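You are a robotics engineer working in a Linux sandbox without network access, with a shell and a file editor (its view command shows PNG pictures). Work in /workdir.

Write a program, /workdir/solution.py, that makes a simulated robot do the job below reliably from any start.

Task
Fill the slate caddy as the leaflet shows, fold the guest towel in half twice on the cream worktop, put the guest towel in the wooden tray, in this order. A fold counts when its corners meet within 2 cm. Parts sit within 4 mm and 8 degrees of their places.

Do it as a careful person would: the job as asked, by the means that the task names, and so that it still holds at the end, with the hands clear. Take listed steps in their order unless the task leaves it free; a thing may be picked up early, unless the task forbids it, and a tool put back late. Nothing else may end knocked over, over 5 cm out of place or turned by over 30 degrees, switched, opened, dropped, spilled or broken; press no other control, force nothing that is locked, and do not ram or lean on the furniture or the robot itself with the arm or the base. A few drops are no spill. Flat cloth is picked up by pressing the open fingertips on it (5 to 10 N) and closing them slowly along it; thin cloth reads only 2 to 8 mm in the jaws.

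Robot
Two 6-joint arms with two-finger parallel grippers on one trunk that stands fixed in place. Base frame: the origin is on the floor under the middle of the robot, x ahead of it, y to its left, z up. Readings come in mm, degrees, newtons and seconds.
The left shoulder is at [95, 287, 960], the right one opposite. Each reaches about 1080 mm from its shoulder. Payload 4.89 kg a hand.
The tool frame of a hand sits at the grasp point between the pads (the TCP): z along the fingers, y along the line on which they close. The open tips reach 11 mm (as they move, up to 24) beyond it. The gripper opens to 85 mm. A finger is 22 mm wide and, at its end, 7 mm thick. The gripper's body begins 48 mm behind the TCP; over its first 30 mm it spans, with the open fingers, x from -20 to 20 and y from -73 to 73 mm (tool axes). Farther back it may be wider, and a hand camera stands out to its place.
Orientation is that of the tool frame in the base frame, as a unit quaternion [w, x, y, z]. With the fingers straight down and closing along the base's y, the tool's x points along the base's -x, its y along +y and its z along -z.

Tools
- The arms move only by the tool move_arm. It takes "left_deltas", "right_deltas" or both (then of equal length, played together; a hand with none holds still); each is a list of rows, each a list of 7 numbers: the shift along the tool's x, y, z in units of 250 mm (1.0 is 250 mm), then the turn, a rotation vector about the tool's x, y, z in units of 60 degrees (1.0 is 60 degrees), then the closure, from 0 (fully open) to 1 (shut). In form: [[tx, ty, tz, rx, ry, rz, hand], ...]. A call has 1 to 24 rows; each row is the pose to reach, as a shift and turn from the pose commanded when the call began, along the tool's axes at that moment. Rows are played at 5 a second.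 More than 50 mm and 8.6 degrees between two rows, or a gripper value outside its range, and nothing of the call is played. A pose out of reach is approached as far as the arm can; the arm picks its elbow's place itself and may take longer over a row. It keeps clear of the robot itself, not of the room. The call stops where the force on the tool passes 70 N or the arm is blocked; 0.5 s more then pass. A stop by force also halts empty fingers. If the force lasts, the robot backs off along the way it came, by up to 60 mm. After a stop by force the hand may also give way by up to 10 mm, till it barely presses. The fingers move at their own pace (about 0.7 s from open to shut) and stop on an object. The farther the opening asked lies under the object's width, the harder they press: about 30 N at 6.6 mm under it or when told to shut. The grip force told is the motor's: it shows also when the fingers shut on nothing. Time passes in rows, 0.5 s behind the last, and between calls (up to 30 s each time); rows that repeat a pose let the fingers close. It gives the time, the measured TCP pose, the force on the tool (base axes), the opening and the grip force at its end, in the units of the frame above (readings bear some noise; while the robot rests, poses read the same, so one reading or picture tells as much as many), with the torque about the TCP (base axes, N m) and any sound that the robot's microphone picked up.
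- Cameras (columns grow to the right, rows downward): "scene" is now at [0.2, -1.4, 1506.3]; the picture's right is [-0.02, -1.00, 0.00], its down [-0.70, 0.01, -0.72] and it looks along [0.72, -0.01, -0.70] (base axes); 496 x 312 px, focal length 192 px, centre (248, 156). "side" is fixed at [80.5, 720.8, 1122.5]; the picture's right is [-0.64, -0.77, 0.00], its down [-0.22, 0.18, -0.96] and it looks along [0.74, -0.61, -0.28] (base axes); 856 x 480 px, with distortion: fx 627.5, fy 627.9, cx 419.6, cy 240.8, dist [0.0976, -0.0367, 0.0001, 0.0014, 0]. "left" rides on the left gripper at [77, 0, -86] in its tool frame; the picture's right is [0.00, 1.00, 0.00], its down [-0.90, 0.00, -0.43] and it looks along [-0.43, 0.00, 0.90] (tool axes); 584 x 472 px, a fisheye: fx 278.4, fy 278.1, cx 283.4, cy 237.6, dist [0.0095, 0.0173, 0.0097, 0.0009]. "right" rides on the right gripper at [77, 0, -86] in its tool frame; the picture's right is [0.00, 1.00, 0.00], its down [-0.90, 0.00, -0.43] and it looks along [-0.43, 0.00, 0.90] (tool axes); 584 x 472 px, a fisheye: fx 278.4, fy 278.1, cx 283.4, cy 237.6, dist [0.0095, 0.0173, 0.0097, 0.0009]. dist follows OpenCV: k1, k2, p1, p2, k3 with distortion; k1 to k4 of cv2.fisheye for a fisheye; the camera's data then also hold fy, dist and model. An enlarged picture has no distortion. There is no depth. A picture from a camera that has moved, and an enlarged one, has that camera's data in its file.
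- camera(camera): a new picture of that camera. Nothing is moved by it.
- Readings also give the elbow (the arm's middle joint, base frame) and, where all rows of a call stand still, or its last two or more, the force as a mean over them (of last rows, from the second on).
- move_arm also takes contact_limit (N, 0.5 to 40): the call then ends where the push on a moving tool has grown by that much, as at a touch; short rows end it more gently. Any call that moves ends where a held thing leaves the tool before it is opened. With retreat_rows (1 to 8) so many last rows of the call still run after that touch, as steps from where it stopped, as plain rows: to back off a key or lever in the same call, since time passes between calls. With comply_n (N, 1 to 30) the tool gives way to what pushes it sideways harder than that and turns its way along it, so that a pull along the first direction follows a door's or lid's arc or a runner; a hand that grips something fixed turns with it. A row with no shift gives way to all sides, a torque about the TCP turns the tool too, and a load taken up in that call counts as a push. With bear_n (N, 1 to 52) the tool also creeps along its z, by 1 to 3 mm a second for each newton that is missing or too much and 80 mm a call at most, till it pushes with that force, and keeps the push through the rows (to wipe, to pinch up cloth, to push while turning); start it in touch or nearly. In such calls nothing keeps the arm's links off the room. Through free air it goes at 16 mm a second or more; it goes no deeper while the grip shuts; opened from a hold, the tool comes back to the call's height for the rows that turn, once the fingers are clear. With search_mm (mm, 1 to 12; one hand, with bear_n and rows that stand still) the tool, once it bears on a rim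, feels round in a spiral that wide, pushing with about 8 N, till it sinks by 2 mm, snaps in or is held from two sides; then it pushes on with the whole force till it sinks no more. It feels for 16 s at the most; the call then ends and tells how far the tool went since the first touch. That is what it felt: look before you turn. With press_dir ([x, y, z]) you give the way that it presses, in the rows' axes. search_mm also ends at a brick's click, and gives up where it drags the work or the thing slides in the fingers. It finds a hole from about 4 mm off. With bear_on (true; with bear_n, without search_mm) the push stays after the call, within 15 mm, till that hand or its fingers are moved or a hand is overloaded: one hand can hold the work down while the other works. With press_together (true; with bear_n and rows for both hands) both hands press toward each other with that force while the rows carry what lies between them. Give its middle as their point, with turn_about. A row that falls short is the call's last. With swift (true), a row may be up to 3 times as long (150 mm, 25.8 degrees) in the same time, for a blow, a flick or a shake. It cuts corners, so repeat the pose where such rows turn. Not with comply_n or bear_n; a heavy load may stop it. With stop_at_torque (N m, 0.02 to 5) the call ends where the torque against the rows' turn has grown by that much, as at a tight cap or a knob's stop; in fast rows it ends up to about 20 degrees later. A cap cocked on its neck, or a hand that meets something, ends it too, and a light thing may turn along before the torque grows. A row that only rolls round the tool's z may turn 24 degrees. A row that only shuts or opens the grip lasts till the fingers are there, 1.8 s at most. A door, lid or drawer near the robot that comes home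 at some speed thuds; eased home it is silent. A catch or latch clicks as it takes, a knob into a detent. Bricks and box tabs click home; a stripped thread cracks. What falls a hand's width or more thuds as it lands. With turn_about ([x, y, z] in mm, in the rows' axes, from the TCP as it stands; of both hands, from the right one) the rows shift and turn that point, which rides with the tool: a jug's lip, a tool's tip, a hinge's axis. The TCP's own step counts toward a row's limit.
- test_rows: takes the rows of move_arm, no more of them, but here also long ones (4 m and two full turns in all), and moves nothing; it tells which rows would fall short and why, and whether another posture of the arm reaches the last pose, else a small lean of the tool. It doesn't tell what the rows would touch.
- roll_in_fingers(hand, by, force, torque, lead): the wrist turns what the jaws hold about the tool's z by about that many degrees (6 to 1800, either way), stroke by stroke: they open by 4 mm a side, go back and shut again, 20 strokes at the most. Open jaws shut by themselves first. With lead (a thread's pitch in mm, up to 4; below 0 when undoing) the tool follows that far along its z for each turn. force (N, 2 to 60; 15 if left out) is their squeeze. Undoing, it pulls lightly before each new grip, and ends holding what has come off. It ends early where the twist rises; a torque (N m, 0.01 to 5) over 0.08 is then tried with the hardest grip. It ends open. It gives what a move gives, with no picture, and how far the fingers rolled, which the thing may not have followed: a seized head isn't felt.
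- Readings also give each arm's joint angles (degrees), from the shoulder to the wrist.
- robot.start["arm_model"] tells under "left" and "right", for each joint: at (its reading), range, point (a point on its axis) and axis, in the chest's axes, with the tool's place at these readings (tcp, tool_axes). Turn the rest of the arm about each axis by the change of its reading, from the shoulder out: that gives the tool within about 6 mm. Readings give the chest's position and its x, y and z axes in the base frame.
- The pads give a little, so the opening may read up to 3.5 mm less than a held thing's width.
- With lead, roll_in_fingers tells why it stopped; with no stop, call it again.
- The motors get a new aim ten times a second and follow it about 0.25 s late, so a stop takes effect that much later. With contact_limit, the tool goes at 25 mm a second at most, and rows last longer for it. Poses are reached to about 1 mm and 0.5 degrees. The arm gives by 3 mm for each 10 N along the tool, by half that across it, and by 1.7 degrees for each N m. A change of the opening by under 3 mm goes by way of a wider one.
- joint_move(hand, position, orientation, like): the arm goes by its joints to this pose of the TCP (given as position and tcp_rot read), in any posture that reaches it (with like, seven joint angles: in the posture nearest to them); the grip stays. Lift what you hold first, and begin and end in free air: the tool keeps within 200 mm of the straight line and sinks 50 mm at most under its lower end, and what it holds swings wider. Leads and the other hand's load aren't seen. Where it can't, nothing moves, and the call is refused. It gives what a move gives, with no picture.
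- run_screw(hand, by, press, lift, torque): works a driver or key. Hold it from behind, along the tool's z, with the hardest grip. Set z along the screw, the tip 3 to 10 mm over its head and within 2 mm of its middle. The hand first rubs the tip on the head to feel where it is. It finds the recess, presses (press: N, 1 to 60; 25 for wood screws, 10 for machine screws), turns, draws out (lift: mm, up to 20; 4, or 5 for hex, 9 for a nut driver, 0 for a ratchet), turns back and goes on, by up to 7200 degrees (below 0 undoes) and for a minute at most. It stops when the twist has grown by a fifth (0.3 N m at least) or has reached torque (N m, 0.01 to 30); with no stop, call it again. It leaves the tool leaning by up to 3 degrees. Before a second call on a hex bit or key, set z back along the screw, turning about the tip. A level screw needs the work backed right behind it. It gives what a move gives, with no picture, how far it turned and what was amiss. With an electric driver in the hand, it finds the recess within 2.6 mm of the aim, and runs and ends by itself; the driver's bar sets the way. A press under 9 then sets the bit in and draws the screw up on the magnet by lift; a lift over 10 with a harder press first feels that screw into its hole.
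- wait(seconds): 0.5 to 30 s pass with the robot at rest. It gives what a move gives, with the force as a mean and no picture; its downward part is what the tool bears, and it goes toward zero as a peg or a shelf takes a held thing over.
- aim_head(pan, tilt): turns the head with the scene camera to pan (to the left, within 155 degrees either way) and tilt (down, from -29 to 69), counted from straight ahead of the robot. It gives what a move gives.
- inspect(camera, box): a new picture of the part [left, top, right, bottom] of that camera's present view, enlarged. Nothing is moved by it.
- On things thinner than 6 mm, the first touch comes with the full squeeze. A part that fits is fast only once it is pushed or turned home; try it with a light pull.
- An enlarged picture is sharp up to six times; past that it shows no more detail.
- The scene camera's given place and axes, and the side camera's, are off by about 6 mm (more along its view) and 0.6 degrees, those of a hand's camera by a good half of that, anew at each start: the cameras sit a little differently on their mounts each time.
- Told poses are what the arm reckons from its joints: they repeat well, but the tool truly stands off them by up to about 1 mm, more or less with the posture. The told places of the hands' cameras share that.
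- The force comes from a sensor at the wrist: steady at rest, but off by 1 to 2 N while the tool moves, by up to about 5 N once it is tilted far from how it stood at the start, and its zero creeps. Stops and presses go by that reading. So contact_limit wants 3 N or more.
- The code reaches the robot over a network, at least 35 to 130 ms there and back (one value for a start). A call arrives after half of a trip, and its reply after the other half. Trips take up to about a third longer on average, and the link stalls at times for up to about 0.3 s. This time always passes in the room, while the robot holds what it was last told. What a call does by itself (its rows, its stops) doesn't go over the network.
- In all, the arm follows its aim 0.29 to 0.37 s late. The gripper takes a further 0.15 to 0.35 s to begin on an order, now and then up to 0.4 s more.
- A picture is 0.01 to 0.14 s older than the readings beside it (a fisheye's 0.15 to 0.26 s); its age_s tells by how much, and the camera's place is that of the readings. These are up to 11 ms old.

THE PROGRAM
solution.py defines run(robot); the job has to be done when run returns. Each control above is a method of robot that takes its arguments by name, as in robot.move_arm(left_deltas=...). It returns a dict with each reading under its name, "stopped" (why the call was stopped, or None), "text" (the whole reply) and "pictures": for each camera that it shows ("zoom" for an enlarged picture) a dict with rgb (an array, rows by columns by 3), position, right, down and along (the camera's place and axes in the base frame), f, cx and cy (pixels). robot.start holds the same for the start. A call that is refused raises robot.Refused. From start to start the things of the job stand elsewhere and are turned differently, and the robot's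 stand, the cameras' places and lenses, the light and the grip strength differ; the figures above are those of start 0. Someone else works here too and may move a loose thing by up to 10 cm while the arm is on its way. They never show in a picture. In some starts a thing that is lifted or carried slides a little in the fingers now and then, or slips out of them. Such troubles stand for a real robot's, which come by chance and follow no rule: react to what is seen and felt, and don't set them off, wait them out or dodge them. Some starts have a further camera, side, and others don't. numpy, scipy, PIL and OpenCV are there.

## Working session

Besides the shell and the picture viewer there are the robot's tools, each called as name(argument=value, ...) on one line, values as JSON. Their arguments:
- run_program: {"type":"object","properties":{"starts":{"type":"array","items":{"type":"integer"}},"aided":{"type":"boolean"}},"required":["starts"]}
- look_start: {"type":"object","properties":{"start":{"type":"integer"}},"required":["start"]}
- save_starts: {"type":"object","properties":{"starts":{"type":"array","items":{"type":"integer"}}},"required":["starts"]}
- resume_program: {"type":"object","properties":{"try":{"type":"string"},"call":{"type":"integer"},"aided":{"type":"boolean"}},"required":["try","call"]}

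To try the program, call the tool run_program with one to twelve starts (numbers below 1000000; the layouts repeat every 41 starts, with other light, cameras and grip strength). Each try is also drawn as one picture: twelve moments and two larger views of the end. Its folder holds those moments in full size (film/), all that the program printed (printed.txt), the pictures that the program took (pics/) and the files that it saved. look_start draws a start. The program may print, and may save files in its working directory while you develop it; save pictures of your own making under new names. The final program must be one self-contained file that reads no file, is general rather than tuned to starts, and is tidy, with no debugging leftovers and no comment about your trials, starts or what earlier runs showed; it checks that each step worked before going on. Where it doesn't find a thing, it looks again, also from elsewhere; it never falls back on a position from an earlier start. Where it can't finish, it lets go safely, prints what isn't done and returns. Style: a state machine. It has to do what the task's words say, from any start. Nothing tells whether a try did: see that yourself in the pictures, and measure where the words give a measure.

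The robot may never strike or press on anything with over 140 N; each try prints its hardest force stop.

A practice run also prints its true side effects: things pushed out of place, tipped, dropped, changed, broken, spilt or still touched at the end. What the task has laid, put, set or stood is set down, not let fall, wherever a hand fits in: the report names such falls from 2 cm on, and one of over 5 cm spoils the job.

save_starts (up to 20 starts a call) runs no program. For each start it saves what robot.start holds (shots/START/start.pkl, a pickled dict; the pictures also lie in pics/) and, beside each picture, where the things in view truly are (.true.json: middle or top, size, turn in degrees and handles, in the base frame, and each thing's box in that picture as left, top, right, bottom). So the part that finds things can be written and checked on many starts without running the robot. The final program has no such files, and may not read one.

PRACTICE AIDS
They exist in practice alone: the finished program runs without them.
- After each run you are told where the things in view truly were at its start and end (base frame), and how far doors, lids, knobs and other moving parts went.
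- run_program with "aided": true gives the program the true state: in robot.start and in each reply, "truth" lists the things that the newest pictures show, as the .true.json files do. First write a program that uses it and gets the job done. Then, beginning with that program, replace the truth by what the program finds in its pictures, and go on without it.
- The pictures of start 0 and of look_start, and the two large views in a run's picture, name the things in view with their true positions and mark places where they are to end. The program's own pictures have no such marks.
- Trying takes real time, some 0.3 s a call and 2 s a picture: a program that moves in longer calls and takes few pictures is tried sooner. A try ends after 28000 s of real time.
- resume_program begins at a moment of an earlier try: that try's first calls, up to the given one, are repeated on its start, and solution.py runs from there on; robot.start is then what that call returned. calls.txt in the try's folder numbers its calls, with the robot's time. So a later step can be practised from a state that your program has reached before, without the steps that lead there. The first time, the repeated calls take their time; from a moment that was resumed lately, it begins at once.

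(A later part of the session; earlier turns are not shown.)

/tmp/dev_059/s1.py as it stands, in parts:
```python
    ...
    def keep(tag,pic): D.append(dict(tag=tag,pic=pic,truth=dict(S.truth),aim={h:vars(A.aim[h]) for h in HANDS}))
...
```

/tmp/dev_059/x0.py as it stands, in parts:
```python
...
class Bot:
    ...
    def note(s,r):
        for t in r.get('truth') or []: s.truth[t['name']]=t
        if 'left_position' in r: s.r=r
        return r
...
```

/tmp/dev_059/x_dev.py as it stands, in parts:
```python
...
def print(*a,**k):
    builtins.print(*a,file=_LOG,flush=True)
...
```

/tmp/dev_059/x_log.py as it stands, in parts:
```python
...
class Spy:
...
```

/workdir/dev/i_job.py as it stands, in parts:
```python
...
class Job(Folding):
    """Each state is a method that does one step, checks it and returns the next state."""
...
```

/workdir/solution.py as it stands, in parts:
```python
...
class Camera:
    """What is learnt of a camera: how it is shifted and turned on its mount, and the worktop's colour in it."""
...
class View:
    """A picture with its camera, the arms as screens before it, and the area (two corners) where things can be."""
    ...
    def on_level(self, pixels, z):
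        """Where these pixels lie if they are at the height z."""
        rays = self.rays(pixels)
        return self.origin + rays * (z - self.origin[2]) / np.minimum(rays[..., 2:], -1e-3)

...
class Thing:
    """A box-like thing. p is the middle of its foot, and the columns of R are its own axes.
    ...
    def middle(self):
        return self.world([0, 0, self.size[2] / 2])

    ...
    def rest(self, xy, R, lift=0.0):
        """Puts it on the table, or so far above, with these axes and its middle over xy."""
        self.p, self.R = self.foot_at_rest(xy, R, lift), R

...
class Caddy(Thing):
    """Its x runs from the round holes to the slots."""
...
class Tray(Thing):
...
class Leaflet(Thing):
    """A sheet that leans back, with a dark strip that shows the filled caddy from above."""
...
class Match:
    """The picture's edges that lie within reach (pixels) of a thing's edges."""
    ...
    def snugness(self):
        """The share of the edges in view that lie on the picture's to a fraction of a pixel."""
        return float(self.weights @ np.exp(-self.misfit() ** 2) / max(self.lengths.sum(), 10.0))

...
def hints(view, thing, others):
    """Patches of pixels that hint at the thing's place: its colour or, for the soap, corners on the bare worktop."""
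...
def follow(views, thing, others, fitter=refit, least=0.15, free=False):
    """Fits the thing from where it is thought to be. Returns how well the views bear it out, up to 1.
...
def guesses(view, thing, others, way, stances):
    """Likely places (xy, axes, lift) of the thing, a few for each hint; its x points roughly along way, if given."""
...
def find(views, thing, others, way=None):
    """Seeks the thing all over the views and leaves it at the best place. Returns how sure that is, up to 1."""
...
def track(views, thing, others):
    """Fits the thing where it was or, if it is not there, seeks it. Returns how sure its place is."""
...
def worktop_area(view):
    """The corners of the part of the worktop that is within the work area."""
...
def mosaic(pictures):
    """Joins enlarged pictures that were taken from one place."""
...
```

View /workdir/out/m.png

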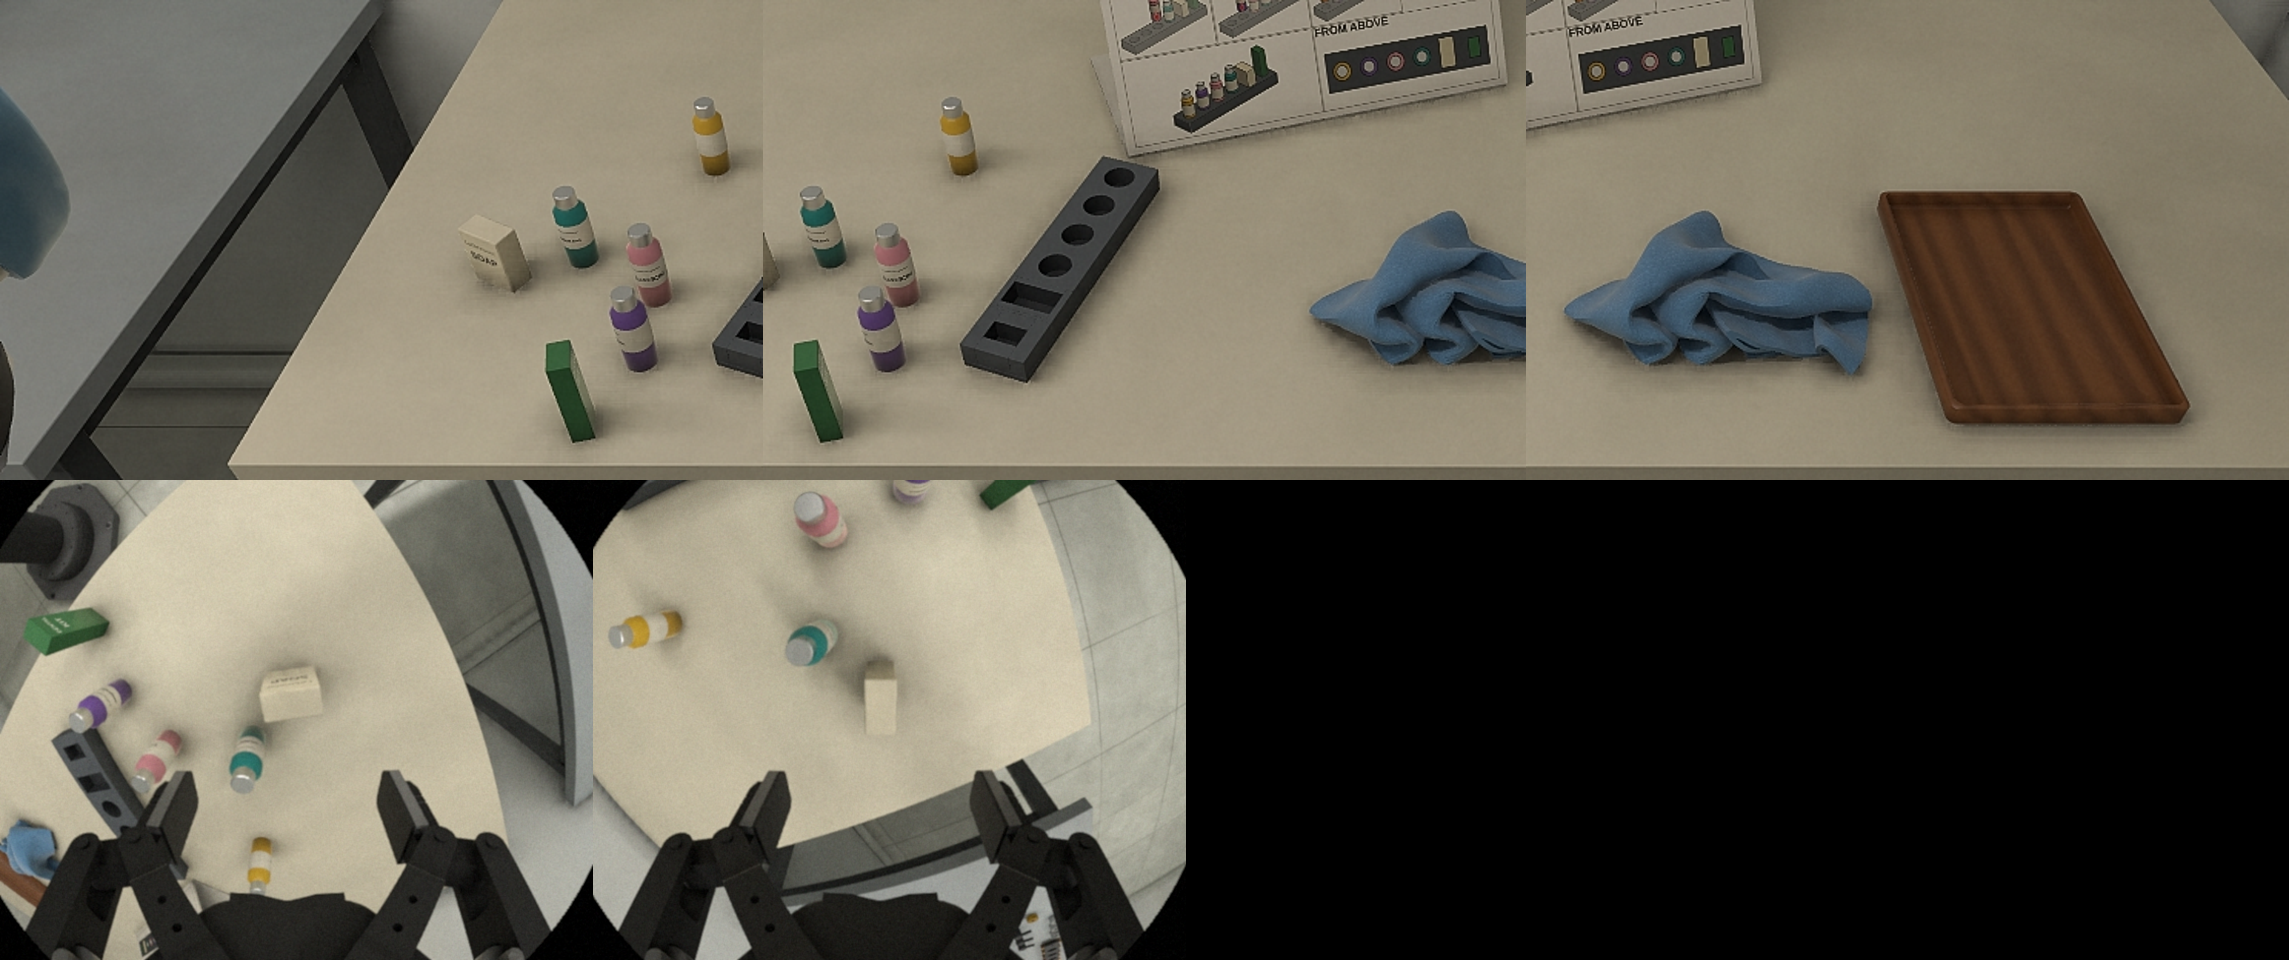

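```bash
cd /workdir; cat dev/ld.py; cat dev/py; cat runs/065_start112/pics/024_zoom.json; echo; sed -n 1,140p dev/b_view.py
```

```text
import sys; sys.path.insert(0,'/workdir/dev')
from lib import *
import glob as _g
def load(*names):
    ns={}
    src=''.join(open(f'/workdir/dev/{n}').read() for n in names)
    open('/tmp/_src.py','w').write(src)
    exec(compile(src,'/tmp/_src.py','exec'),ns); return ns
#!/bin/bash
PYTHONPATH=/workdir/dev:$PYTHONPATH exec python3 "$@"
{"position": [2.0, 0.0, 1509.5], "right": [0.0003, -1.0, 0.0], "down": [-0.6689, -0.0002, -0.7433], "along": [0.7433, 0.0002, -0.6689], "f": 801.6, "cx": 657.1, "cy": 158.1, "age_s": 0.025}


# ----------------------------------------------------------------------------
# Cameras
# ----------------------------------------------------------------------------
TABLE_Z = 740.0
WORK_AREA = np.array([[540.0, -640.0], [1250.0, 820.0]])

# Each colour as log(red / green) and log(blue / green), less those of the worktop.
TINTS = {"dental kit": (-0.53, -0.33), "soap": (0.0, -0.03), "shower gel": (-0.95, 0.03),
         "lotion": (0.35, 0.12), "conditioner": (0.26, 0.62), "shampoo": (0.2, -0.95),
         "caddy": (-0.08, 0.13), "leaflet": (-0.08, 0.13), "tray": (0.37, -0.34),
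         "towel": (-0.35, 0.33), "worktop": (0.0, 0.0)}


class Camera:
    """What is learnt of a camera: how it is shifted and turned on its mount, and the worktop's colour in it."""

    def __init__(self):
        self.error = np.zeros(6)
        self.white = None


class View:
    """A picture with its camera, the arms as screens before it, and the area (two corners) where things can be."""

    def __init__(self, camera, picture, screens=(), area=WORK_AREA):
        self.camera, self.screens, self.area = camera, list(screens), area
        self.rgb = picture["rgb"]
        self.told_origin = np.array(picture["position"], float)
        along = unit(picture["along"])
        right = unit(np.cross(picture["down"], along))
        self.told_axes = np.column_stack([right, np.cross(along, right), along])
        self.focal = np.array([picture["f"], picture.get("fy", picture["f"])])
        self.middle = np.array([picture["cx"], picture["cy"]]) - 0.5
        self.fisheye = np.array(picture["dist"][:4]) if picture.get("model") == "fisheye" else None
        self.size = np.array(self.rgb.shape[1::-1])
        self.smooth = cv2.GaussianBlur(self.rgb.astype(np.float32), (0, 0), 0.7)
        if camera.white is None:
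            camera.white = self.worktop_colour()

    def worktop_colour(self):
        """The commonest colour among the lighter ones on the worktop."""
        pixels = self.project(np.mgrid[660:950:8, -500:550:8, TABLE_Z:TABLE_Z + 1].reshape(3, -1).T)
        colours = self.sample(pixels[self.shows(pixels)]) + 4
        green = np.percentile(colours[:, 1], 60)
        colours = colours[colours[:, 1] > 0.8 * green]
        return np.median(colours / colours[:, 1:2], axis=0) * green - 4

    @property
    def origin(self):
        return self.told_origin + self.told_axes @ self.camera.error[:3]

    @property
    def axes(self):
        return self.told_axes @ turn(self.camera.error[3:])

    def bent(self, angle):
        return angle * (1 + sum(k * angle ** (2 * i + 2) for i, k in enumerate(self.fisheye)))

    def project(self, points):
        v = (np.asarray(points, float) - self.origin) @ self.axes
        if self.fisheye is None:
            flat = v[..., :2] / np.maximum(v[..., 2:], 1.0)
        else:
            off = np.linalg.norm(v[..., :2], axis=-1, keepdims=True) + 1e-9
            flat = v[..., :2] / off * self.bent(np.arctan2(off, v[..., 2:]))
        return flat * self.focal + self.middle

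    def rays(self, pixels):
        flat = (np.asarray(pixels, float) - self.middle) / self.focal
        off = np.linalg.norm(flat, axis=-1, keepdims=True) + 1e-9
        if self.fisheye is None:
            angle = np.arctan(off)
        else:
            angles = np.linspace(0, 1.6, 400)
            angle = np.interp(off, self.bent(angles), angles)
        return np.concatenate([flat / off * np.sin(angle), np.cos(angle)], axis=-1) @ self.axes.T

    def on_level(self, pixels, z):
        """Where these pixels lie if they are at the height z."""
        rays = self.rays(pixels)
        return self.origin + rays * (z - self.origin[2]) / np.minimum(rays[..., 2:], -1e-3)

    def shows(self, pixels, margin=3.0):
        inside = np.all((pixels > margin) & (pixels < self.size - 1 - margin), axis=-1)
        if self.fisheye is not None:
            inside &= np.linalg.norm((pixels - self.middle) / self.focal, axis=-1) < 1.05
        return inside

    def sample(self, pixels, image=None):
        image = self.smooth if image is None else image
        flat = np.asarray(pixels, np.float32).reshape(-1, 2)
        padded = np.resize(flat, (-(-len(flat) // 512) or 1, 512, 2))
        values = cv2.remap(image, padded, None, cv2.INTER_LINEAR, borderMode=cv2.BORDER_REPLICATE)
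        return values.reshape(-1, *image.shape[2:])[:len(flat)].reshape(*np.shape(pixels)[:-1], *image.shape[2:])

    def grain(self, p):
        """The size of a pixel at this place, in mm."""
        return dist(p, self.origin) / self.focal[0]

    @cached_property
    def tints(self):
        """Each pixel's two tints, and the log of its brightness against the worktop's."""
        logs = np.log((cv2.GaussianBlur(self.smooth, (0, 0), 0.7) + 4) / (self.camera.white + 4))
        return np.dstack([logs[..., 0] - logs[..., 1], logs[..., 2] - logs[..., 1], logs.mean(axis=2)])

    def coloured(self, name):
        """The pixels that have this thing's colour."""
        tint, light = np.array(TINTS[name]), self.tints[..., 2]
        strength = np.linalg.norm(tint)
        if name == "worktop":
            return np.all(np.abs(self.tints[..., :2]) < (0.035, 0.05), axis=2) & (light > -0.4)
        if name == "soap":
            return np.all(np.abs(self.tints[..., :2] - tint) < (0.07, 0.09), axis=2) & (light > -1.0)
        along, aside = self.tints[..., :2] @ unit(tint), np.abs(self.tints[..., :2] @ across(unit(tint)))
        if strength < 0.2:
            return (along > 0.04) & (along < 0.24) & (aside < 0.08) & (light < -0.3)
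        return (along > min(0.55 * strength, 0.25)) & (aside < 0.02 + 0.25 * along) & (light > -2.0)

    def past_arms(self, overhang):
        """The pixels that look past the arms at the area where things can be, or so far before its front."""
        pixels = np.mgrid[2:self.size[1]:4, 2:self.size[0]:4][::-1].transpose(1, 2, 0)
        spots = self.on_level(pixels, TABLE_Z + 5)
        low, high = self.area[0] - (overhang, 0), self.area[1]
        mask = self.shows(pixels) & np.all((spots[..., :2] > low) & (spots[..., :2] < high), axis=2)
        for screen in self.screens:
            mask[mask] = ~screen.hides(self.origin, spots[mask])
        return cv2.resize(mask.astype(np.uint8), tuple(self.size), interpolation=cv2.INTER_NEAREST) > 0

    @cached_property
    def work_area(self):
        return self.past_arms(0.0)

    @cached_property
    def edge_field(self):
        """The sharp edges as vectors of twice their angle, nearly 1 long where they stand out of the grain."""
        logs = np.log(self.smooth + 25)
        logs -= cv2.GaussianBlur(logs, (0, 0), 3.5)
        gx, gy = (cv2.Sobel(logs, cv2.CV_32F, *order) / 8 for order in ((1, 0), (0, 1)))
```

```bash
cd /workdir; cat dev/c_shapes.py
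```

```text
# ----------------------------------------------------------------------------
# Shapes, and fitting them to the edges in pictures
# ----------------------------------------------------------------------------

def stroke(a, b, spacing=2.5):
    """Points along a straight edge, each followed by the edge's direction."""
    a, b = np.array(a, float), np.array(b, float)
    count = int(np.clip(dist(a, b) / spacing, 2, 40))
    points = a + (b - a) * np.linspace(0, 1, count + 2)[1:-1, None]
    return np.hstack([points, np.tile(unit(b - a), (count, 1))])


def ring(middle, radius, first=0.0, last=360.0, spacing=3.0):
    """Points along a level arc, each followed by the arc's direction."""
    count = max(2, int(np.radians(last - first) * radius / spacing))
    c, s = heading(first + (last - first) * (np.arange(count) + 0.5) / count)
    return np.column_stack([middle[0] + radius * c, middle[1] + radius * s, np.full(count, middle[2]), -s, c, 0 * c])


def box_edges(size, eye, rounding=0.0, creases=False):
    """The outline of a box with rounded edges that stands on the origin and, with creases, the edges within it."""
    half, middle = size / 2 - rounding, UP * size[2] / 2
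    strokes = []
    for k in range(3):
        i, j = (k + 1) % 3, (k + 2) % 3
        for side_i, side_j in ((-1, -1), (-1, 1), (1, -1), (1, 1)):
            faces = sum(side * (eye - middle)[axis] > half[axis] for side, axis in ((side_i, i), (side_j, j)))
            if faces == 1 or (faces == 2 and creases):
                ends, out = np.zeros((2, 3)), np.zeros(3)
                out[i], out[j] = side_i, side_j
                ends[:] = out * half
                ends[:, k] = -half[k], half[k]
                if faces == 1:
                    sideways = np.cross(ends[1] - ends[0], ends[0] + middle - eye)
                    out = sideways * np.sign(sideways @ out)
                strokes.append(stroke(*(ends + middle + rounding * unit(out))))
    return np.vstack(strokes)


class Thing:
    """A box-like thing. p is the middle of its foot, and the columns of R are its own axes.

    One that is upset may lie on something else or lean against it.
    """

    def __init__(self, name, size, rounding=0.0):
        self.name, self.size, self.rounding = name, np.array(size, float), rounding
        self.p, self.R = None, np.eye(3)
        self.upset = False

    def world(self, points):
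        return np.asarray(points) @ self.R.T + self.p

    def own(self, points):
        return (np.asarray(points) - self.p) @ self.R

    @property
    def middle(self):
        return self.world([0, 0, self.size[2] / 2])

    @property
    def large(self):
        return self.size.max() > 150

    @property
    def standing(self):
        return self.R[2, 2] > 0.9

    @property
    def half_thickness(self):
        """How far its upper side is over its axis when it lies."""
        return np.abs(self.R[2, :2]) @ self.size[:2] / 2

    def stances(self):
        """The ways in which it can rest on the table, as its axes."""
        on_side = turn([0, 90, 0])
        return [np.eye(3), on_side, on_side @ spin(90)]

    def foot_at_rest(self, xy, R, lift=0.0):
        return at(xy, TABLE_Z + lift + np.abs(R[2]) @ self.size / 2) - R[:, 2] * self.size[2] / 2

    def rest(self, xy, R, lift=0.0):
        """Puts it on the table, or so far above, with these axes and its middle over xy."""
        self.p, self.R = self.foot_at_rest(xy, R, lift), R

    def room(self, points):
        """How far these points are outside it."""
        beyond = np.abs(self.own(points) - UP * self.size[2] / 2) - self.size / 2
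        return np.linalg.norm(np.maximum(beyond, 0), axis=-1) + np.minimum(beyond.max(axis=-1), 0)

    def hides(self, eye, points):
        """Whether it stands between the eye and each point."""
        half = self.size / 2 + 1.5
        start = self.own(eye) - UP * self.size[2] / 2
        way = self.own(points) - self.own(eye) + 1e-9
        a, b = (-half - start) / way, (half - start) / way
        enter, leave = np.minimum(a, b).max(axis=-1), np.maximum(a, b).min(axis=-1)
        return (enter < leave) & (enter < 1) & (leave > 0)

    def edges(self, eye):
        """The edges that show from this eye, all in its own axes; from close by, only the outline is sharp."""
        return box_edges(self.size, eye, self.rounding, creases=dist(eye, UP * self.size[2] / 2) > 160)

    def inside(self):
        """Points that show its colour from all sides, in its own axes."""
        return self.size * np.mgrid[-0.3:0.31:0.6, -0.3:0.31:0.3, 0.3:0.71:0.2].reshape(3, -1).T

    def find_top(self, view):
        """Of a box that has fallen over, takes the end with the print on it as the top."""
        eye = self.own(view.origin) - UP * self.size[2] / 2
        face = self.size * np.mgrid[1:2, -0.38:0.39:0.02, 0.14:0.87:0.01][:, 0].T * (np.sign(eye[0]) / 2, 1, 1)
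        light = np.log(view.sample(view.project(self.world(face))).sum(axis=2) + 12)
        ink = np.abs(light - cv2.GaussianBlur(light, (0, 0), 4)).mean(axis=1)
        self.standing or note('   ink',ink[:26].mean()*100,ink[-26:].mean()*100,unit(eye)[0]) #dev
        if not self.standing and abs(unit(eye)[0]) > 0.3 and ink[:26].mean() > 1.3 * ink[-26:].mean():
            self.p, self.R = self.world(UP * self.size[2]), self.R @ turn([180, 0, 0])


class Bottle(Thing):
    RADIUS, FOOT_RADIUS, CAP_RADIUS = 13.7, 13.0, 9.3
    LABEL, SHOULDER, CAP_FOOT = (25.3, 51.6), 61.0, 68.0

    def __init__(self, name):
        super().__init__(name, (2 * self.RADIUS, 2 * self.RADIUS, 81.0))

    @property
    def half_thickness(self):
        return self.RADIUS

    def stances(self):
        return super().stances()[:2]

    def find_top(self, view):
        """A bottle's shape tells its top."""

    def room(self, points):
        own = self.own(points)
        beyond = np.stack([np.linalg.norm(own[..., :2], axis=-1) - self.RADIUS,
                           np.abs(own[..., 2] - self.size[2] / 2) - self.size[2] / 2], axis=-1)
        return np.linalg.norm(np.maximum(beyond, 0), axis=-1) + np.minimum(beyond.max(axis=-1), 0)

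    def hides(self, eye, points):
        start = self.own(eye)
        way = self.own(points) - start + 1e-9
        square = np.sum(way[..., :2] ** 2, axis=-1)
        nearest = -(way[..., :2] @ start[:2]) / square
        hit = False
        for radius, top in ((self.RADIUS + 1.5, self.CAP_FOOT - 2), (self.CAP_RADIUS + 1.5, self.size[2] + 1.5)):
            chord = np.sqrt(np.maximum(nearest ** 2 - (start[:2] @ start[:2] - radius ** 2) / square, 0))
            a, b = -start[2] / way[..., 2], (top - start[2]) / way[..., 2]
            enter, leave = np.maximum(nearest - chord, np.minimum(a, b)), np.minimum(nearest + chord, np.maximum(a, b))
            hit = hit | ((enter < leave) & (enter < 1) & (leave > 0))
        return hit

    def edges(self, eye):
        facing, top = bearing(eye), self.size[2]
        half = np.degrees(np.arccos(min(1.0, self.RADIUS / np.linalg.norm(eye[:2]))))
        steep = np.degrees(np.arctan2(eye[2] - self.SHOULDER, np.linalg.norm(eye[:2])))
        parts = [ring((0, 0, top), self.CAP_RADIUS)] if steep > 0 else []
        if eye[2] < 0:
            parts.append(ring((0, 0, 0.5), self.FOOT_RADIUS, facing + half, facing + 360 - half))
        if steep > 83:
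            return np.vstack(parts + [ring((0, 0, self.SHOULDER), self.RADIUS)])
        parts += [ring((0, 0, z), radius, facing - half, facing + half) for z, radius in
                  ((0.5, self.FOOT_RADIUS), (self.LABEL[0], self.RADIUS), (self.LABEL[1], self.RADIUS),
                   (self.CAP_FOOT, self.CAP_RADIUS))]
        for sign in (-1, 1):
            side = heading(facing + sign * half) * self.RADIUS
            parts += [stroke(at(side, low), at(side, high)) for low, high in
                      ((2, self.LABEL[0]), (self.LABEL[1], self.SHOULDER))]
            if steep > 55:
                parts.append(ring((0, 0, self.SHOULDER), self.RADIUS, *sorted(facing + sign * np.array([half, 125]))))
        return np.vstack(parts)

    def inside(self):
        if self.standing:
            return ring((0, 0, 60.0), 12.0, spacing=6.0)[:, :3]
        return np.array([at(11.0 * unit(self.R[2, :2]), z) for z in range(2, 12)])


class Caddy(Thing):
    """Its x runs from the round holes to the slots."""

    HOLES, HOLE_RADIUS = (22.0, -22.0, -66.0, -110.0), 14.6
    SLOTS = ((111.0, 19.5, 31.5), (65.0, 25.5, 47.5))
    FLOOR = 6.0

    def __init__(self):
        super().__init__("caddy", (270.0, 60.0, 26.0))
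        self.load = []

    def stances(self):
        return [np.eye(3)]

    def seat(self, index):
        """Where the foot of a part belongs, counted from the slots, in its own axes."""
        return np.array([([x for x, _, _ in self.SLOTS] + list(self.HOLES))[index], 0, self.FLOOR])

    def fill(self, seats):
        """Notes the parts that ride in it, given by their seats."""
        self.load = [copy(part) for part in seats.values()]
        for index, part in zip(seats, self.load):
            part.p, part.R = self.seat(index), np.eye(3)

    def edges(self, eye):
        top = self.size[2]
        parts = [box_edges(self.size, eye)] + [ring((x, 0, top), self.HOLE_RADIUS) for x in self.HOLES]
        for x, thick, wide in self.SLOTS:
            corners = [(x + a * thick / 2, b * wide / 2, top) for a, b in ((-1, -1), (1, -1), (1, 1), (-1, 1))]
            parts += [stroke(corners[k - 1], corners[k]) for k in range(4)]
        edges = np.vstack(parts)
        for part in self.load:
            edges = edges[~part.hides(eye, edges[:, :3])]
        return edges

    def inside(self):
        return np.mgrid[-120:121:30, -26:27:52, 24:25].reshape(3, -1).T


class Tray(Thing):
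    def __init__(self):
        super().__init__("tray", (270.0, 190.0, 22.0))

    def stances(self):
        return [np.eye(3)]

    def edges(self, eye):
        rim, foot = box_edges(self.size, eye, 3.0), box_edges(self.size, eye, 5.5)
        return np.vstack([rim[rim[:, 2] > 15], foot[foot[:, 2] < 6]])


class Leaflet(Thing):
    """A sheet that leans back, with a dark strip that shows the filled caddy from above."""

    STRIP, RINGS = ((-9.0, 30.0), (-193.0, 71.0)), (-116.0, -86.0, -56.0, -26.0)

    def __init__(self):
        super().__init__("leaflet", (193.0, 420.0, 265.0))

    def on_sheet(self, y, height):
        back, up = heading(62.0)
        return np.stack(np.broadcast_arrays(height * back - self.size[0] / 2, y, height * up), axis=-1)

    def stances(self):
        return [np.eye(3)]

    def room(self, points):
        return np.maximum(super().room(points), (self.own(points) - self.on_sheet(0, 0)) @ turn([0, -62, 0])[:, 2])

    def edges(self, eye):
        parts = []
        for (left, low), (right, high) in (self.STRIP, ((210.0, 5.0), (-210.0, 305.0))):
            corners = self.on_sheet(np.array([left, right, right, left]), np.array([low, low, high, high]))
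            parts += [stroke(corners[k - 1], corners[k]) for k in range(4)]
        return np.vstack(parts)

    def inside(self):
        return self.on_sheet(np.array([-15.0, -71.0, -131.0, -187.0])[:, None], np.array([36.0, 65.0])).reshape(-1, 3)


class Worktop(Thing):
    """Only its front edge is measured."""

    def __init__(self):
        super().__init__("worktop", (700.0, 1400.0, 30.0))

    @property
    def front(self):
        return self.p[0] - self.size[0] / 2

    def put_front(self, x):
        self.p = np.array([x + self.size[0] / 2, 0.0, TABLE_Z - self.size[2]])

    def edges(self, eye):
        x, z = -self.size[0] / 2, self.size[2]
        return np.vstack([stroke((x, y, z), (x, y + 250, z)) for y in (-500, -250, 0, 250)])


class Limbs:
    """An arm as something that hides things."""

    def __init__(self, hand, pose):
        self.p, self.radii = limbs(hand, pose) or (np.zeros((0, 3)), np.zeros(0))

    def hides(self, eye, points):
        balls, ways = self.p - eye, points - eye
        lengths = np.linalg.norm(ways, axis=1, keepdims=True)
        depths = np.clip(ways / lengths @ balls.T, 0, lengths)
        misses = np.sum(balls ** 2, axis=1) - 2 * depths * (ways / lengths @ balls.T) + depths ** 2
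        return np.any((misses < self.radii ** 2) & (np.linalg.norm(balls, axis=1) > self.radii + 15), axis=1)


def normals(view, points, directions):
    """The normals of these edges in the picture, and how little each is foreshortened."""
    along = view.project(points + 0.5 * directions) - view.project(points - 0.5 * directions)
    lengths = np.linalg.norm(along, axis=1) + 1e-9
    return along[:, ::-1] * (-1, 1) / lengths[:, None], lengths / lengths.max()


def doubled(vectors):
    x, y = vectors.T
    return np.column_stack([x * x - y * y, 2 * x * y])


def hidden(view, points, thing, others):
    """Which of these points of the thing lie behind something else."""
    screens = [other for other in [*others, *view.screens] if other is not thing and other.p is not None]
    return np.any([np.zeros(len(points), bool)] + [screen.hides(view.origin, points) for screen in screens], axis=0)


class Match:
    """The picture's edges that lie within reach (pixels) of a thing's edges."""

    def __init__(self, view, thing, reach, others=()):
        self.view, self.thing = view, thing
        edges = thing.edges(thing.own(view.origin))
        points = thing.world(edges[:, :3])
        pixels = view.project(points)
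        open_to_view = view.shows(pixels) & ~hidden(view, points, thing, others)
        self.normals, self.lengths = normals(view, points, edges[:, 3:] @ thing.R.T)
        self.share_in_view = self.lengths[open_to_view].sum() / self.lengths.sum()
        self.points, pixels, self.normals, self.lengths = (
            values[open_to_view] for values in (edges[:, :3], pixels, self.normals, self.lengths))
        steps = np.arange(-reach - 1.5, reach + 1.51, 0.5)
        sideways = self.normals[:, None, ::-1] * (1, -1)
        profiles = sum(view.sample(pixels[:, None] + steps[:, None] * self.normals[:, None] + k * sideways)
                       for k in (-1.5, 0, 1.5)) / 3
        brightness = np.linalg.norm(profiles[:, 2:-2], axis=2).mean(axis=1, keepdims=True)
        slopes = np.linalg.norm(profiles[:, 4:] - profiles[:, :-4], axis=2) / (brightness + 30)
        peaks = (slopes[:, 1:-1] >= slopes[:, :-2]) & (slopes[:, 1:-1] >= slopes[:, 2:])
        steps = steps[3:-3]
        best = np.argmax(peaks * np.sqrt(slopes[:, 1:-1]) * np.exp(-0.5 * (steps / reach) ** 2), axis=1)
        rows = np.arange(len(best))
        before, peak, after = (slopes[rows, best + k] for k in range(3))
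        offsets = steps[best] + 0.25 * (before - after) / np.minimum(before - 2 * peak + after, -1e-6)
        self.weights = self.lengths * peaks[rows, best] * np.clip((peak - 0.015) / 0.06, 0, 1)
        self.targets = pixels + np.where(self.weights > 0, offsets, 0)[:, None] * self.normals

    def misfit(self):
        return np.sum((self.view.project(self.thing.world(self.points)) - self.targets) * self.normals, axis=1)

    def snugness(self):
        """The share of the edges in view that lie on the picture's to a fraction of a pixel."""
        return float(self.weights @ np.exp(-self.misfit() ** 2) / max(self.lengths.sum(), 10.0))

    def support(self):
        """The share of the edges in view that the picture bears out."""
        seen = self.view.sample(self.view.project(self.thing.world(self.points)), self.view.edge_field)
        borne_out = np.clip(np.sum(seen * doubled(self.normals), axis=1) / 0.5, -0.3, 1.0)
        return float(borne_out @ self.lengths / max(self.lengths.sum(), 10.0))


def fit(pairs, place, spread, reaches=(4.0, 2.5, 1.5, 1.5), others=()):
    """Finds the numbers x for which place(x) lays the things of the (view, thing) pairs on their edges.

    spread tells how large each number is expected to be. Returns x and the matches.
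    """
    spread = np.asarray(spread, float)
    x = np.zeros(len(spread))

    def misfit(values):
        place(values)
        return np.concatenate([match.misfit() for match in matches])

    for reach in reaches:
        place(x)
        matches = [Match(view, thing, reach, others) for view, thing in pairs]
        strength = np.concatenate([match.weights for match in matches])
        now = misfit(x)
        slopes = np.column_stack([(misfit(x + 0.01 * step) - now) / 0.01 for step in np.diag(spread)])
        change = np.zeros(len(x))
        for tolerance in reach * np.array([1.0, 0.7, 0.5, 0.35, 0.3, 0.3]):
            weights = strength / (1 + ((now + slopes @ change) / tolerance) ** 2) ** 2
            change = -np.linalg.solve((slopes.T * weights) @ slopes + np.eye(len(x)),
                                      (slopes.T * weights) @ now + x / spread)
        x = x + change * spread
    place(x)
    return x, matches


def refit(pairs, place, spread, others=()):
    """Like fit, for things that have moved little if at all: keeps the snuggest of a near and a far search."""
    best = (-1.0, None, None)
    for reaches in ((2.5, 1.5, 1.5), (6.0, 4.0, 2.5, 1.5, 1.5), (13.0, 9.0, 6.0, 3.0, 2.0, 1.5)):
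        x, matches = fit(pairs, place, spread, reaches, others)
        snugness = np.mean([match.snugness() for match in matches])
        if snugness > best[0] + 0.01:
            best = (snugness, x, matches)
    place(best[1])
    return best[1:]


def slider(thing):
    """A function that slides the thing from where it is now by (x, y, turn); three more numbers lift and tilt it."""
    middle, R = thing.middle, thing.R

    def slide(values):
        x, y, yaw, z, *tilt = np.r_[values, 0, 0, 0][:6]
        thing.R = turn([*tilt, 0]) @ spin(yaw) @ R
        thing.p = middle + (x, y, z) - thing.R[:, 2] * thing.size[2] / 2

    return slide
```

```bash
cd /workdir; cat > /tmp/soap.py <<'E'
import sys, json, importlib.util, time
import numpy as np
from PIL import Image
def load(path):
    spec=importlib.util.spec_from_file_location('sol',path); m=importlib.util.module_from_spec(spec); spec.loader.exec_module(m); return m
S=load(sys.argv[1] if len(sys.argv)>1 else '/workdir/solution.py')
def pic(d,n):
    p=json.load(open(f'{d}/pics/{n}.json')); p['rgb']=np.array(Image.open(f'{d}/pics/{n}.png').convert('RGB')); return p
d='/workdir/runs/065_start112'
for names in (('024_zoom','025_zoom','026_zoom'),('032_zoom','033_zoom','034_zoom')):
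    view=S.View(S.Camera(),S.mosaic([pic(d,n) for n in names]))
    view=S.View(view.camera,S.mosaic([pic(d,n) for n in names]),(),S.worktop_area(view))
    big=[S.Caddy(),S.Tray(),S.Leaflet()]
    known=[]
    for t in big:
        print(t.name,S.find([view],t,known),t.p); known.append(t)
    parts=[S.Thing("dental kit",(18,30,85),0.5),*map(S.Bottle,("shower gel","lotion","conditioner","shampoo")),S.Thing("soap",(24,46,60),1.5)]
    for p in parts:
        t0=time.time()
        tr=S.track([view],p,known); print(p.name,round(tr,2),None if p.p is None else p.middle.round(),p.standing,round(time.time()-t0,1))
        if tr>=0.6: known.append(p)
    soap=parts[-1]; others=known[:-1] if soap in known else known
    soap.p=None
    print([view.on_level(h,780)[0].round() for h in S.hints(view,soap,others)])
    stances=[(s,0) for s in soap.stances()]
    for places in S.guesses(view,soap,others,None,stances):
        row=[]
        for pl in places:
            soap.rest(*pl); tr=S.follow([view],soap,others,S.fit,least=0.5)
            m=S.Match(view,soap,1.5,others)
            row.append((round(tr,2),tuple(soap.middle.round().astype(int).tolist()),soap.standing,round(m.share_in_view,2),round(m.snugness(),2)))
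        print(sorted(row,reverse=True)[:3])
E
python3 /tmp/soap.py
```

```text
caddy 1.0000000000000004 [819.38008052 172.2101412  740.        ]
tray 1.0 [ 772.59860532 -442.75801509  740.        ]
leaflet 1.0000000000000004 [1136.62417247  -39.71518886  740.        ]
dental kit 0.98 [636. 341. 782.] True 0.5
shower gel 0.9 [835. 392. 780.] True 0.3
lotion 0.92 [785. 315. 780.] True 0.3
conditioner 0.91 [708. 311. 780.] True 0.3
shampoo 0.88 [969. 294. 780.] True 0.3
soap 0.83 [809. 458. 770.] True 4.9
[array([814., 450., 780.]), array([761., 420., 780.]), array([575., 563., 780.]), array([909.,  85., 780.]), array([680., 249., 780.]), array([950., 263., 780.]), array([ 621., -523.,  780.]), array([950., 151., 780.])]
[(0.83, (809, 458, 770), np.True_, np.float64(1.0), 0.68), (0.83, (809, 458, 770), np.True_, np.float64(1.0), 0.68), (0.83, (809, 458, 770), np.True_, np.float64(1.0), 0.68)]
[(0.83, (809, 458, 770), np.True_, np.float64(1.0), 0.69), (0.83, (809, 458, 770), np.True_, np.float64(1.0), 0.68), (0.83, (809, 458, 770), np.True_, np.float64(1.0), 0.68)]
[(0.48, (600, 572, 763), np.False_, np.float64(0.84), 0.08), (0.43, (601, 568, 763), np.False_, np.float64(0.82), 0.15), (0.41, (590, 570, 770), np.True_, np.float64(0.75), 0.13)]
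[(0.44, (976, 98, 752), np.False_, np.float64(0.66), 0.24), (0.4, (940, 69, 763), np.False_, np.float64(0.92), 0.31), (0.38, (940, 60, 752), np.False_, np.float64(1.0), 0.2)]
[(0.59, (728, 292, 770), np.True_, np.float64(0.73), 0.45), (0.58, (728, 292, 770), np.True_, np.float64(0.73), 0.46), (0.49, (737, 295, 763), np.False_, np.float64(0.7), 0.34)]
[(0.32, (996, 305, 763), np.False_, np.float64(0.28), 0.1), (0.32, (968, 290, 770), np.True_, np.float64(0.87), 0.34), (0.29, (966, 297, 770), np.True_, np.float64(0.87), 0.37)]
[(0.39, (610, -494, 763), np.False_, np.float64(1.0), 0.21), (0.38, (609, -495, 763), np.False_, np.float64(1.0), 0.23), (0.37, (610, -496, 763), np.False_, np.float64(1.0), 0.25)]
[(0.37, (1005, 114, 752), np.False_, np.float64(0.51), 0.58), (0.26, (932, 119, 763), np.False_, np.float64(0.79), 0.49), (0.25, (932, 119, 763), np.False_, np.float64(0.79), 0.49)]
caddy 1.0000000000000002 [819.38358    172.21611744 740.        ]
tray 1.0000000000000002 [ 772.52713526 -442.65926496  740.        ]
leaflet 1.0 [1136.62907427  -39.67948338  740.        ]
dental kit 0.98 [636. 341. 782.] True 0.5
shower gel 0.89 [835. 392. 780.] True 0.3
lotion 0.93 [785. 315. 780.] True 0.3
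conditioner 0.92 [708. 311. 780.] True 0.3
shampoo 0.9 [969. 294. 780.] True 0.3
soap 0.84 [809. 458. 770.] True 5.0
[array([814., 450., 780.]), array([910.,  87., 780.]), array([ 661., -269.,  780.]), array([ 712., -308.,  780.]), array([676., 256., 780.]), array([816., 362., 780.]), array([ 623., -524.,  780.]), array([1065., -258.,  780.])]
[(0.84, (809, 458, 770), np.True_, np.float64(1.0), 0.71), (0.84, (809, 458, 770), np.True_, np.float64(1.0), 0.71), (0.83, (809, 458, 770), np.True_, np.float64(1.0), 0.7)]
[(0.52, (978, 97, 752), np.False_, np.float64(0.66), 0.27), (0.39, (921, 73, 770), np.True_, np.float64(1.0), 0.33), (0.35, (945, 71, 752), np.False_, np.float64(0.99), 0.16)]
[(0.55, (720, -312, 763), np.False_, np.float64(1.0), 0.25), (0.52, (712, -305, 763), np.False_, np.float64(1.0), 0.24), (0.52, (707, -307, 770), np.True_, np.float64(1.0), 0.26)]
[(0.57, (717, -311, 763), np.False_, np.float64(1.0), 0.25), (0.55, (724, -313, 763), np.False_, np.float64(1.0), 0.24), (0.54, (706, -302, 770), np.True_, np.float64(1.0), 0.22)]
[(0.58, (728, 291, 770), np.True_, np.float64(0.73), 0.43), (0.56, (726, 291, 770), np.True_, np.float64(0.73), 0.42), (0.47, (732, 293, 763), np.False_, np.float64(0.87), 0.39)]
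[(0.36, (836, 389, 770), np.True_, np.float64(0.86), 0.34), (0.35, (833, 395, 770), np.True_, np.float64(0.86), 0.36), (0.35, (833, 394, 770), np.True_, np.float64(0.79), 0.37)]
[(0.4, (611, -494, 763), np.False_, np.float64(1.0), 0.21), (0.35, (610, -496, 763), np.False_, np.float64(0.96), 0.19), (0.34, (610, -495, 763), np.False_, np.float64(0.96), 0.25)]
[(0.28, (1046, -221, 763), np.False_, np.float64(1.0), 0.22), (0.23, (1120, -281, 770), np.True_, np.float64(0.66), 0.05), (0.18, (1120, -277, 770), np.True_, np.float64(0.63), 0.08)]
```

```bash
cd /workdir; cat dev/mk.sh dev/final.sh dev/r_pick.py dev/r_caddy.py dev/r_all.py dev/r_towel.py; cat dev/x_log.py; cat dev/i_job.py
```

```text
#!/bin/bash
# mk.sh runner [extra...]: development build
cd /workdir/dev; cat a_base.py b_view.py c_shapes.py d_find.py f_grip.py g_caddy.py $(ls h_*.py i_*.py 2>/dev/null) x_log.py "$@" > ../solution.py; python3 -m py_compile ../solution.py && wc -l ../solution.py
#!/bin/bash
# final.sh [out]: the finished program
cd /workdir/dev; out=${1:-../solution.py}
cat head.txt a_base.py b_view.py c_shapes.py d_find.py f_grip.py g_caddy.py h_cloth.py h_spread.py i_fold.py i_job.py | grep -v '#dev$' > $out
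python3 -m py_compile $out && python3 lint.py $out

STOP=('slide_hem','drop_towel'); T_MAX=620
def run(robot):
    global S
    S=Spy(robot); J=Job(S); S.job=J
    J.choose_part=J.pick_towel; J.read_leaflet=J.note_parts=lambda v:None; Job.part=None
    J.run(); note('end',time.time()-S.t0)

STOP=('examine_towel',); T_MAX=600
def run(robot):
    global S
    S=Spy(robot); J=Job(S); S.job=J
    J.run(); note('end',time.time()-S.t0)

STOP=(); T_MAX=1300
def run(robot):
    global S
    S=Spy(robot); J=Job(S); S.job=J
    J.run(); note('end',time.time()-S.t0)

STOP=('check_caddy',); T_MAX=430
def run(robot):
    global S
    S=Spy(robot); J=Job(S); S.job=J
    J.choose_part=J.pick_towel; J.read_leaflet=J.note_parts=lambda v:None; Job.part=None
    J.run(); note('end',time.time()-S.t0)

import time, pickle, builtins, traceback
_LOG=open('log.txt','a')
def _f(v):
    if isinstance(v,(float,np.floating)): return f'{v:.2f}' if abs(v)<10 else f'{v:.1f}'
    if isinstance(v,(np.ndarray,list,tuple)): return '['+' '.join(_f(x) for x in v)+']'
    return str(v)
def note(*a): builtins.print(f"[{S.n} {S.r['t']:.0f}s]",*map(_f,a),file=_LOG,flush=True)
TN={'caddy':'slate caddy','tray':'wooden tray','soap':'guest soap'}
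class Spy:
    def __init__(s,robot):
        s._r=robot; s.start=robot.start; s.Refused=robot.Refused; s.truth={}; s._note(robot.start); s.n=0; s.t0=time.time(); s.k=0; s.last=None
    def _note(s,r):
        for t in r.get('truth') or []: s.truth[t['name']]=t
        if 'left_position' in r: s.r=r
        return r
    def __getattr__(s,k):
        f=getattr(s._r,k)
        def g(**a):
            r=s._note(f(**a)); s.n+=1
            if r.get('stopped') and 'changed by as much' not in r['stopped']: note('  STOP',r['stopped'][:200])
            if 'ound' in r.get('text','') and 'sound' in r: note('  SOUND',r.get('sound'))
            return r
        return g
    def err(s,t):
        T=t.name!='tray' and s.truth.get(TN.get(t.name,t.name)) or s.truth.get('mini '+t.name)
        if t.p is None: return 'none'
        if not T: return '@'+_f(t.middle)+('' if t.standing else ' lying')
        return 'e'+_f(t.middle-T['centre']+[0,0,-0.5*(t.size[2]%2 and isinstance(t,Bottle))])+('' if isinstance(t,Bottle) else f" y{wrap(bearing(t.R[:,1])-T['yaw'],180):.1f}")+(f" TILT{T['tilt']}" if T['tilt'] else '')+('' if t.standing else ' lying')
    def keep(s,tag,v,yes=True):
        if not yes: return
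        s.k+=1
        d={k:x for k,x in vars(v).items() if k in('rgb','told_origin','told_axes','focal','middle','fisheye','size','area')}
        pickle.dump(dict(tag=tag,view=d,error=v.camera.error,white=v.camera.white,screens=[(x.p,x.radii) for x in v.screens],truth=dict(s.truth),n=s.n,
            aim={h:vars(s.job.arms.measured(h)) for h in HANDS},things={t.name:(t.p,t.R) for t in s.job.things()}),open(f'v{s.k:03d}.pkl','wb'))
    def first(s,J,state): return state if s.start.get('t',1)<0.01 else restore(J)
    def enter(s,J,name):
        note('STATE',name); snapshot(J,name)
        return name in STOP or s.r['t']>T_MAX
    def own(s): return np.array(s.truth['guest towel']['own_corners']) if 'guest towel' in s.truth else np.zeros((4,3))
    def st(s,tag=''):
        r=s.r; note(tag,*[f"{h[0]} {np.round(r[h+'_position']).astype(int).tolist()} F{r[h+'_force']} w{r[h+'_grip_width']}" for h in HANDS])
    def tw(s,tag=''):
        if 'guest towel' not in s.truth: return
        t=s.truth['guest towel']; note('    towel',tag,np.array(t['own_corners']).astype(int).tolist(),'open',t['lies_open'],'top',t['top_z'])
    def snap(s):
        if s.truth: s.camera(camera='scene')
    def near(s,p,R=np.eye(3)):
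        C=s.own(); k=np.argmin(np.linalg.norm(C-p,axis=1)); return f"c{k}"+_f(np.round((C[k]-p)@R).astype(int))
    def nb(s,J,view,corners,way):
        H=J.arms.aim[J.holder]; C=s.own(); k=np.argmin(np.linalg.norm(C-H.p,axis=1)); B=C[3-k]; d=B-H.p
        e=[np.linalg.norm(np.cross(unit(c.p-view.origin),B-view.origin)) for c in corners]
        note(f'  look yaw {H.yaw:.0f}/{way:.0f} holds c{k}@{dist(C[k],H.p):.0f} B r{np.hypot(*d[:2]):.0f} az{bearing(d):.0f} dz{d[2]:.0f}',*[f"{'B' if x<15 else 'x'}(e{x:.0f} d{H.p[2]-c.p[2]:.0f} a{c.angle:.0f} s{np.degrees(np.arcsin(c.edges[:,2].min())):.0f})" for x,c in zip(e,corners)])
def _plain(v):
    if isinstance(v,Thing): return ('T',v.name)
    if isinstance(v,(Pose,Grip,Flap,Sheet,Corner)): return ('O',type(v).__name__,{k:_plain(x) for k,x in vars(v).items()})
    if isinstance(v,dict): return ('D',{k:_plain(x) for k,x in v.items()})
    if isinstance(v,list): return ('L',[_plain(x) for x in v])
    if isinstance(v,tuple): return ('U',[_plain(x) for x in v])
    if callable(v): return ('M',v.__name__)
    return ('V',v)
def _unplain(J,v,T):
    k=v[0]
    if k=='T': return T[v[1]]
    if k=='O':
        c=globals()[v[1]]; o=c.__new__(c); vars(o).update({a:_unplain(J,x,T) for a,x in v[2].items()}); return o
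    if k=='D': return {a:_unplain(J,x,T) for a,x in v[1].items()}
    if k=='L': return [_unplain(J,x,T) for x in v[1]]
    if k=='U': return tuple(_unplain(J,x,T) for x in v[1])
    if k=='M': return getattr(J,v[1])
    return v[1]
def snapshot(J,name):
    d=dict(state=name,n=S.n,t=S.r['t'],pos=[S.r[h+'_position'] for h in HANDS],truth=S.truth,
        attrs={k:_plain(v) for k,v in vars(J).items() if k not in('robot','arms','eyes') and not callable(v)},aim=_plain(J.arms.aim),
        things={t.name:(t.p,t.R) for t in (J.caddy,J.tray,J.leaflet,J.worktop,*J.parts)},upset=[t.name for t in J.parts if t.upset],
        cams={k:(c.error,c.white) for k,c in J.eyes.cameras.items()},area=J.eyes.area)
    pickle.dump(d,open(f'snap_{S.n:04d}.pkl','wb'))
def restore(J):
    import glob
    J.arms.wait(0.5); r=S.r; pos=np.array([r[h+'_position'] for h in HANDS]); best=None
    for f in glob.glob('/workdir/runs/*/snap_*.pkl'):
        d=pickle.load(open(f,'rb')); e=np.abs(pos-d['pos']).sum()+abs(r['t']-0.7-d['t'])
        if best is None or e<best[0]: best=(e,f,d)
    e,f,d=best; S.n=d['n']+1; S.truth=d['truth']; note('RESUME',f,e,d['state'])
    T={t.name:t for t in (J.caddy,J.tray,J.leaflet,J.worktop,*J.parts)}
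    for n,(p,R) in d['things'].items(): T[n].p,T[n].R=p,R
    for n in d.get('upset',[]): T[n].upset=True
    for k,v in d['attrs'].items(): setattr(J,k,_unplain(J,v,T))
    for k,(e,w) in d['cams'].items(): J.eyes.cameras[k].error,J.eyes.cameras[k].white=e,w
    J.eyes.area=d['area']; J.arms.aim=_unplain(J,d['aim'],T)
    if J.seated: J.settle_seated()
    J.eyes.wide=J.eyes.view('scene',S.camera(camera='scene')['pictures']['scene'])
    return getattr(J,d['state'])


# ----------------------------------------------------------------------------
# The state machine
# ----------------------------------------------------------------------------

MOST_VISITS = {"survey": 4, "take_stock": 15, "examine_towel": 55, "pick_towel": 45, "raise_towel": 18, "lay_towel": 9,
               "check_fold": 30, "carry_towel": 8, "check_caddy": 6, "recover": 12}


class Job(Folding):
    """Each state is a method that does one step, checks it and returns the next state."""

    def run(self):
        state, visits = self.survey, Counter()
        state = S.first(self, state) #dev
        while state:
            name = state.__name__
            if S.enter(self, name): return #dev
            visits[name] += 1
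            if visits[name] > MOST_VISITS.get(name, 30):
                self.give_up()
                return
            try:
                state = state()
            except Exception as trouble:
                note('EXC',traceback.format_exc()[-500:]) #dev
                print(f"{name}: {trouble}")
                state = self.recover

    def recover(self):
        for hand in HANDS:
            self.arms.resync(hand)
            self.arms.ease(hand)
        if not self.surveyed:
            return self.survey
        return self.recover_part if self.part else self.put_towel_down

    def give_up(self):
        """Puts down what is held, takes the hands away and tells what is not done."""
        try:
            if self.part and self.grip and self.arms.aim[FILLER].gap == 0 and self.holding():
                self.set_part_down()
            elif self.surveyed and self.put_towel_down() == self.drop_towel:
                self.drop_towel()
            self.park()
        except Exception as trouble:
            print(f"The hands could not be cleared: {trouble}")
        undone = [f"the {part.name} is not in the caddy" for part in self.parts if part not in self.seated]
        undone += ["the towel is not folded twice"] * (self.folds < 2) + ["the towel is not in the tray"] * (not self.stowed)
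        print("Not done: " + ("; ".join(undone) or "the last check of the caddy") + ".")


def run(robot):
    Job(robot).run()
```

```bash
cd /workdir; cat > dev/r_survey.py <<'E'

STOP=('pick_part','inspect_part'); T_MAX=120
def run(robot):
    global S
    S=Spy(robot); J=Job(S); S.job=J
    old=J.note_parts
    def note_parts(view):
        S.keep('parts',view); old(view)
    J.note_parts=note_parts
    J.run(); note('end',time.time()-S.t0)
E
dev/mk.sh r_survey.py
```

```text
2772 ../solution.py
```

run_program(starts=[112], aided=true)

```text
start 112: the program ran to its end; ended at 30 s after 23 calls; force stops 0; side effects: none; picture: runs/066_start112/film.png
truly, at the start (base frame, mm): slate caddy middle [816.0, 180.0, 753.0], turned 70.0 degrees; mini shampoo middle [966.0, 303.0, 780.0], turned 111.0 degrees; mini conditioner middle [704.0, 318.0, 780.0], turned -164.0 degrees; mini lotion middle [781.0, 323.0, 780.0], turned -74.0 degrees; mini shower gel middle [831.0, 401.0, 780.0], turned -109.0 degrees; guest soap middle [806.0, 467.0, 770.0], turned -117.0 degrees; dental kit middle [633.0, 349.0, 782.0], turned 15.0 degrees; guest towel middle [758.0, -168.0, 762.0], its own corners [[793.0, -88.0, 743.0], [707.0, -191.0, 743.0], [683.0, -272.0, 748.0], [833.0, -129.0, 744.0]], 26% lying open; cream worktop top [955.0, -100.0, 740.0], turned -90.0 degrees; towel tray top [770.0, -435.0, 746.0], turned -90.0 degrees; wooden tray middle [770.0, -435.0, 751.0], turned -90.0 degrees
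truly, at the end (base frame, mm): slate caddy middle [816.0, 180.0, 753.0], turned 70.0 degrees; mini shampoo middle [966.0, 303.0, 780.0], turned 111.0 degrees; mini conditioner middle [704.0, 318.0, 780.0], turned -164.0 degrees; mini lotion middle [781.0, 323.0, 780.0], turned -74.0 degrees; mini shower gel middle [831.0, 401.0, 780.0], turned -109.0 degrees; guest soap middle [806.0, 467.0, 770.0], turned -117.0 degrees; dental kit middle [633.0, 349.0, 782.0], turned 15.0 degrees; guest towel middle [758.0, -168.0, 762.0], its own corners [[793.0, -88.0, 743.0], [707.0, -191.0, 743.0], [683.0, -272.0, 748.0], [833.0, -129.0, 744.0]], 26% lying open; cream worktop top [955.0, -100.0, 740.0], turned -90.0 degrees; towel tray top [770.0, -435.0, 746.0], turned -90.0 degrees
```

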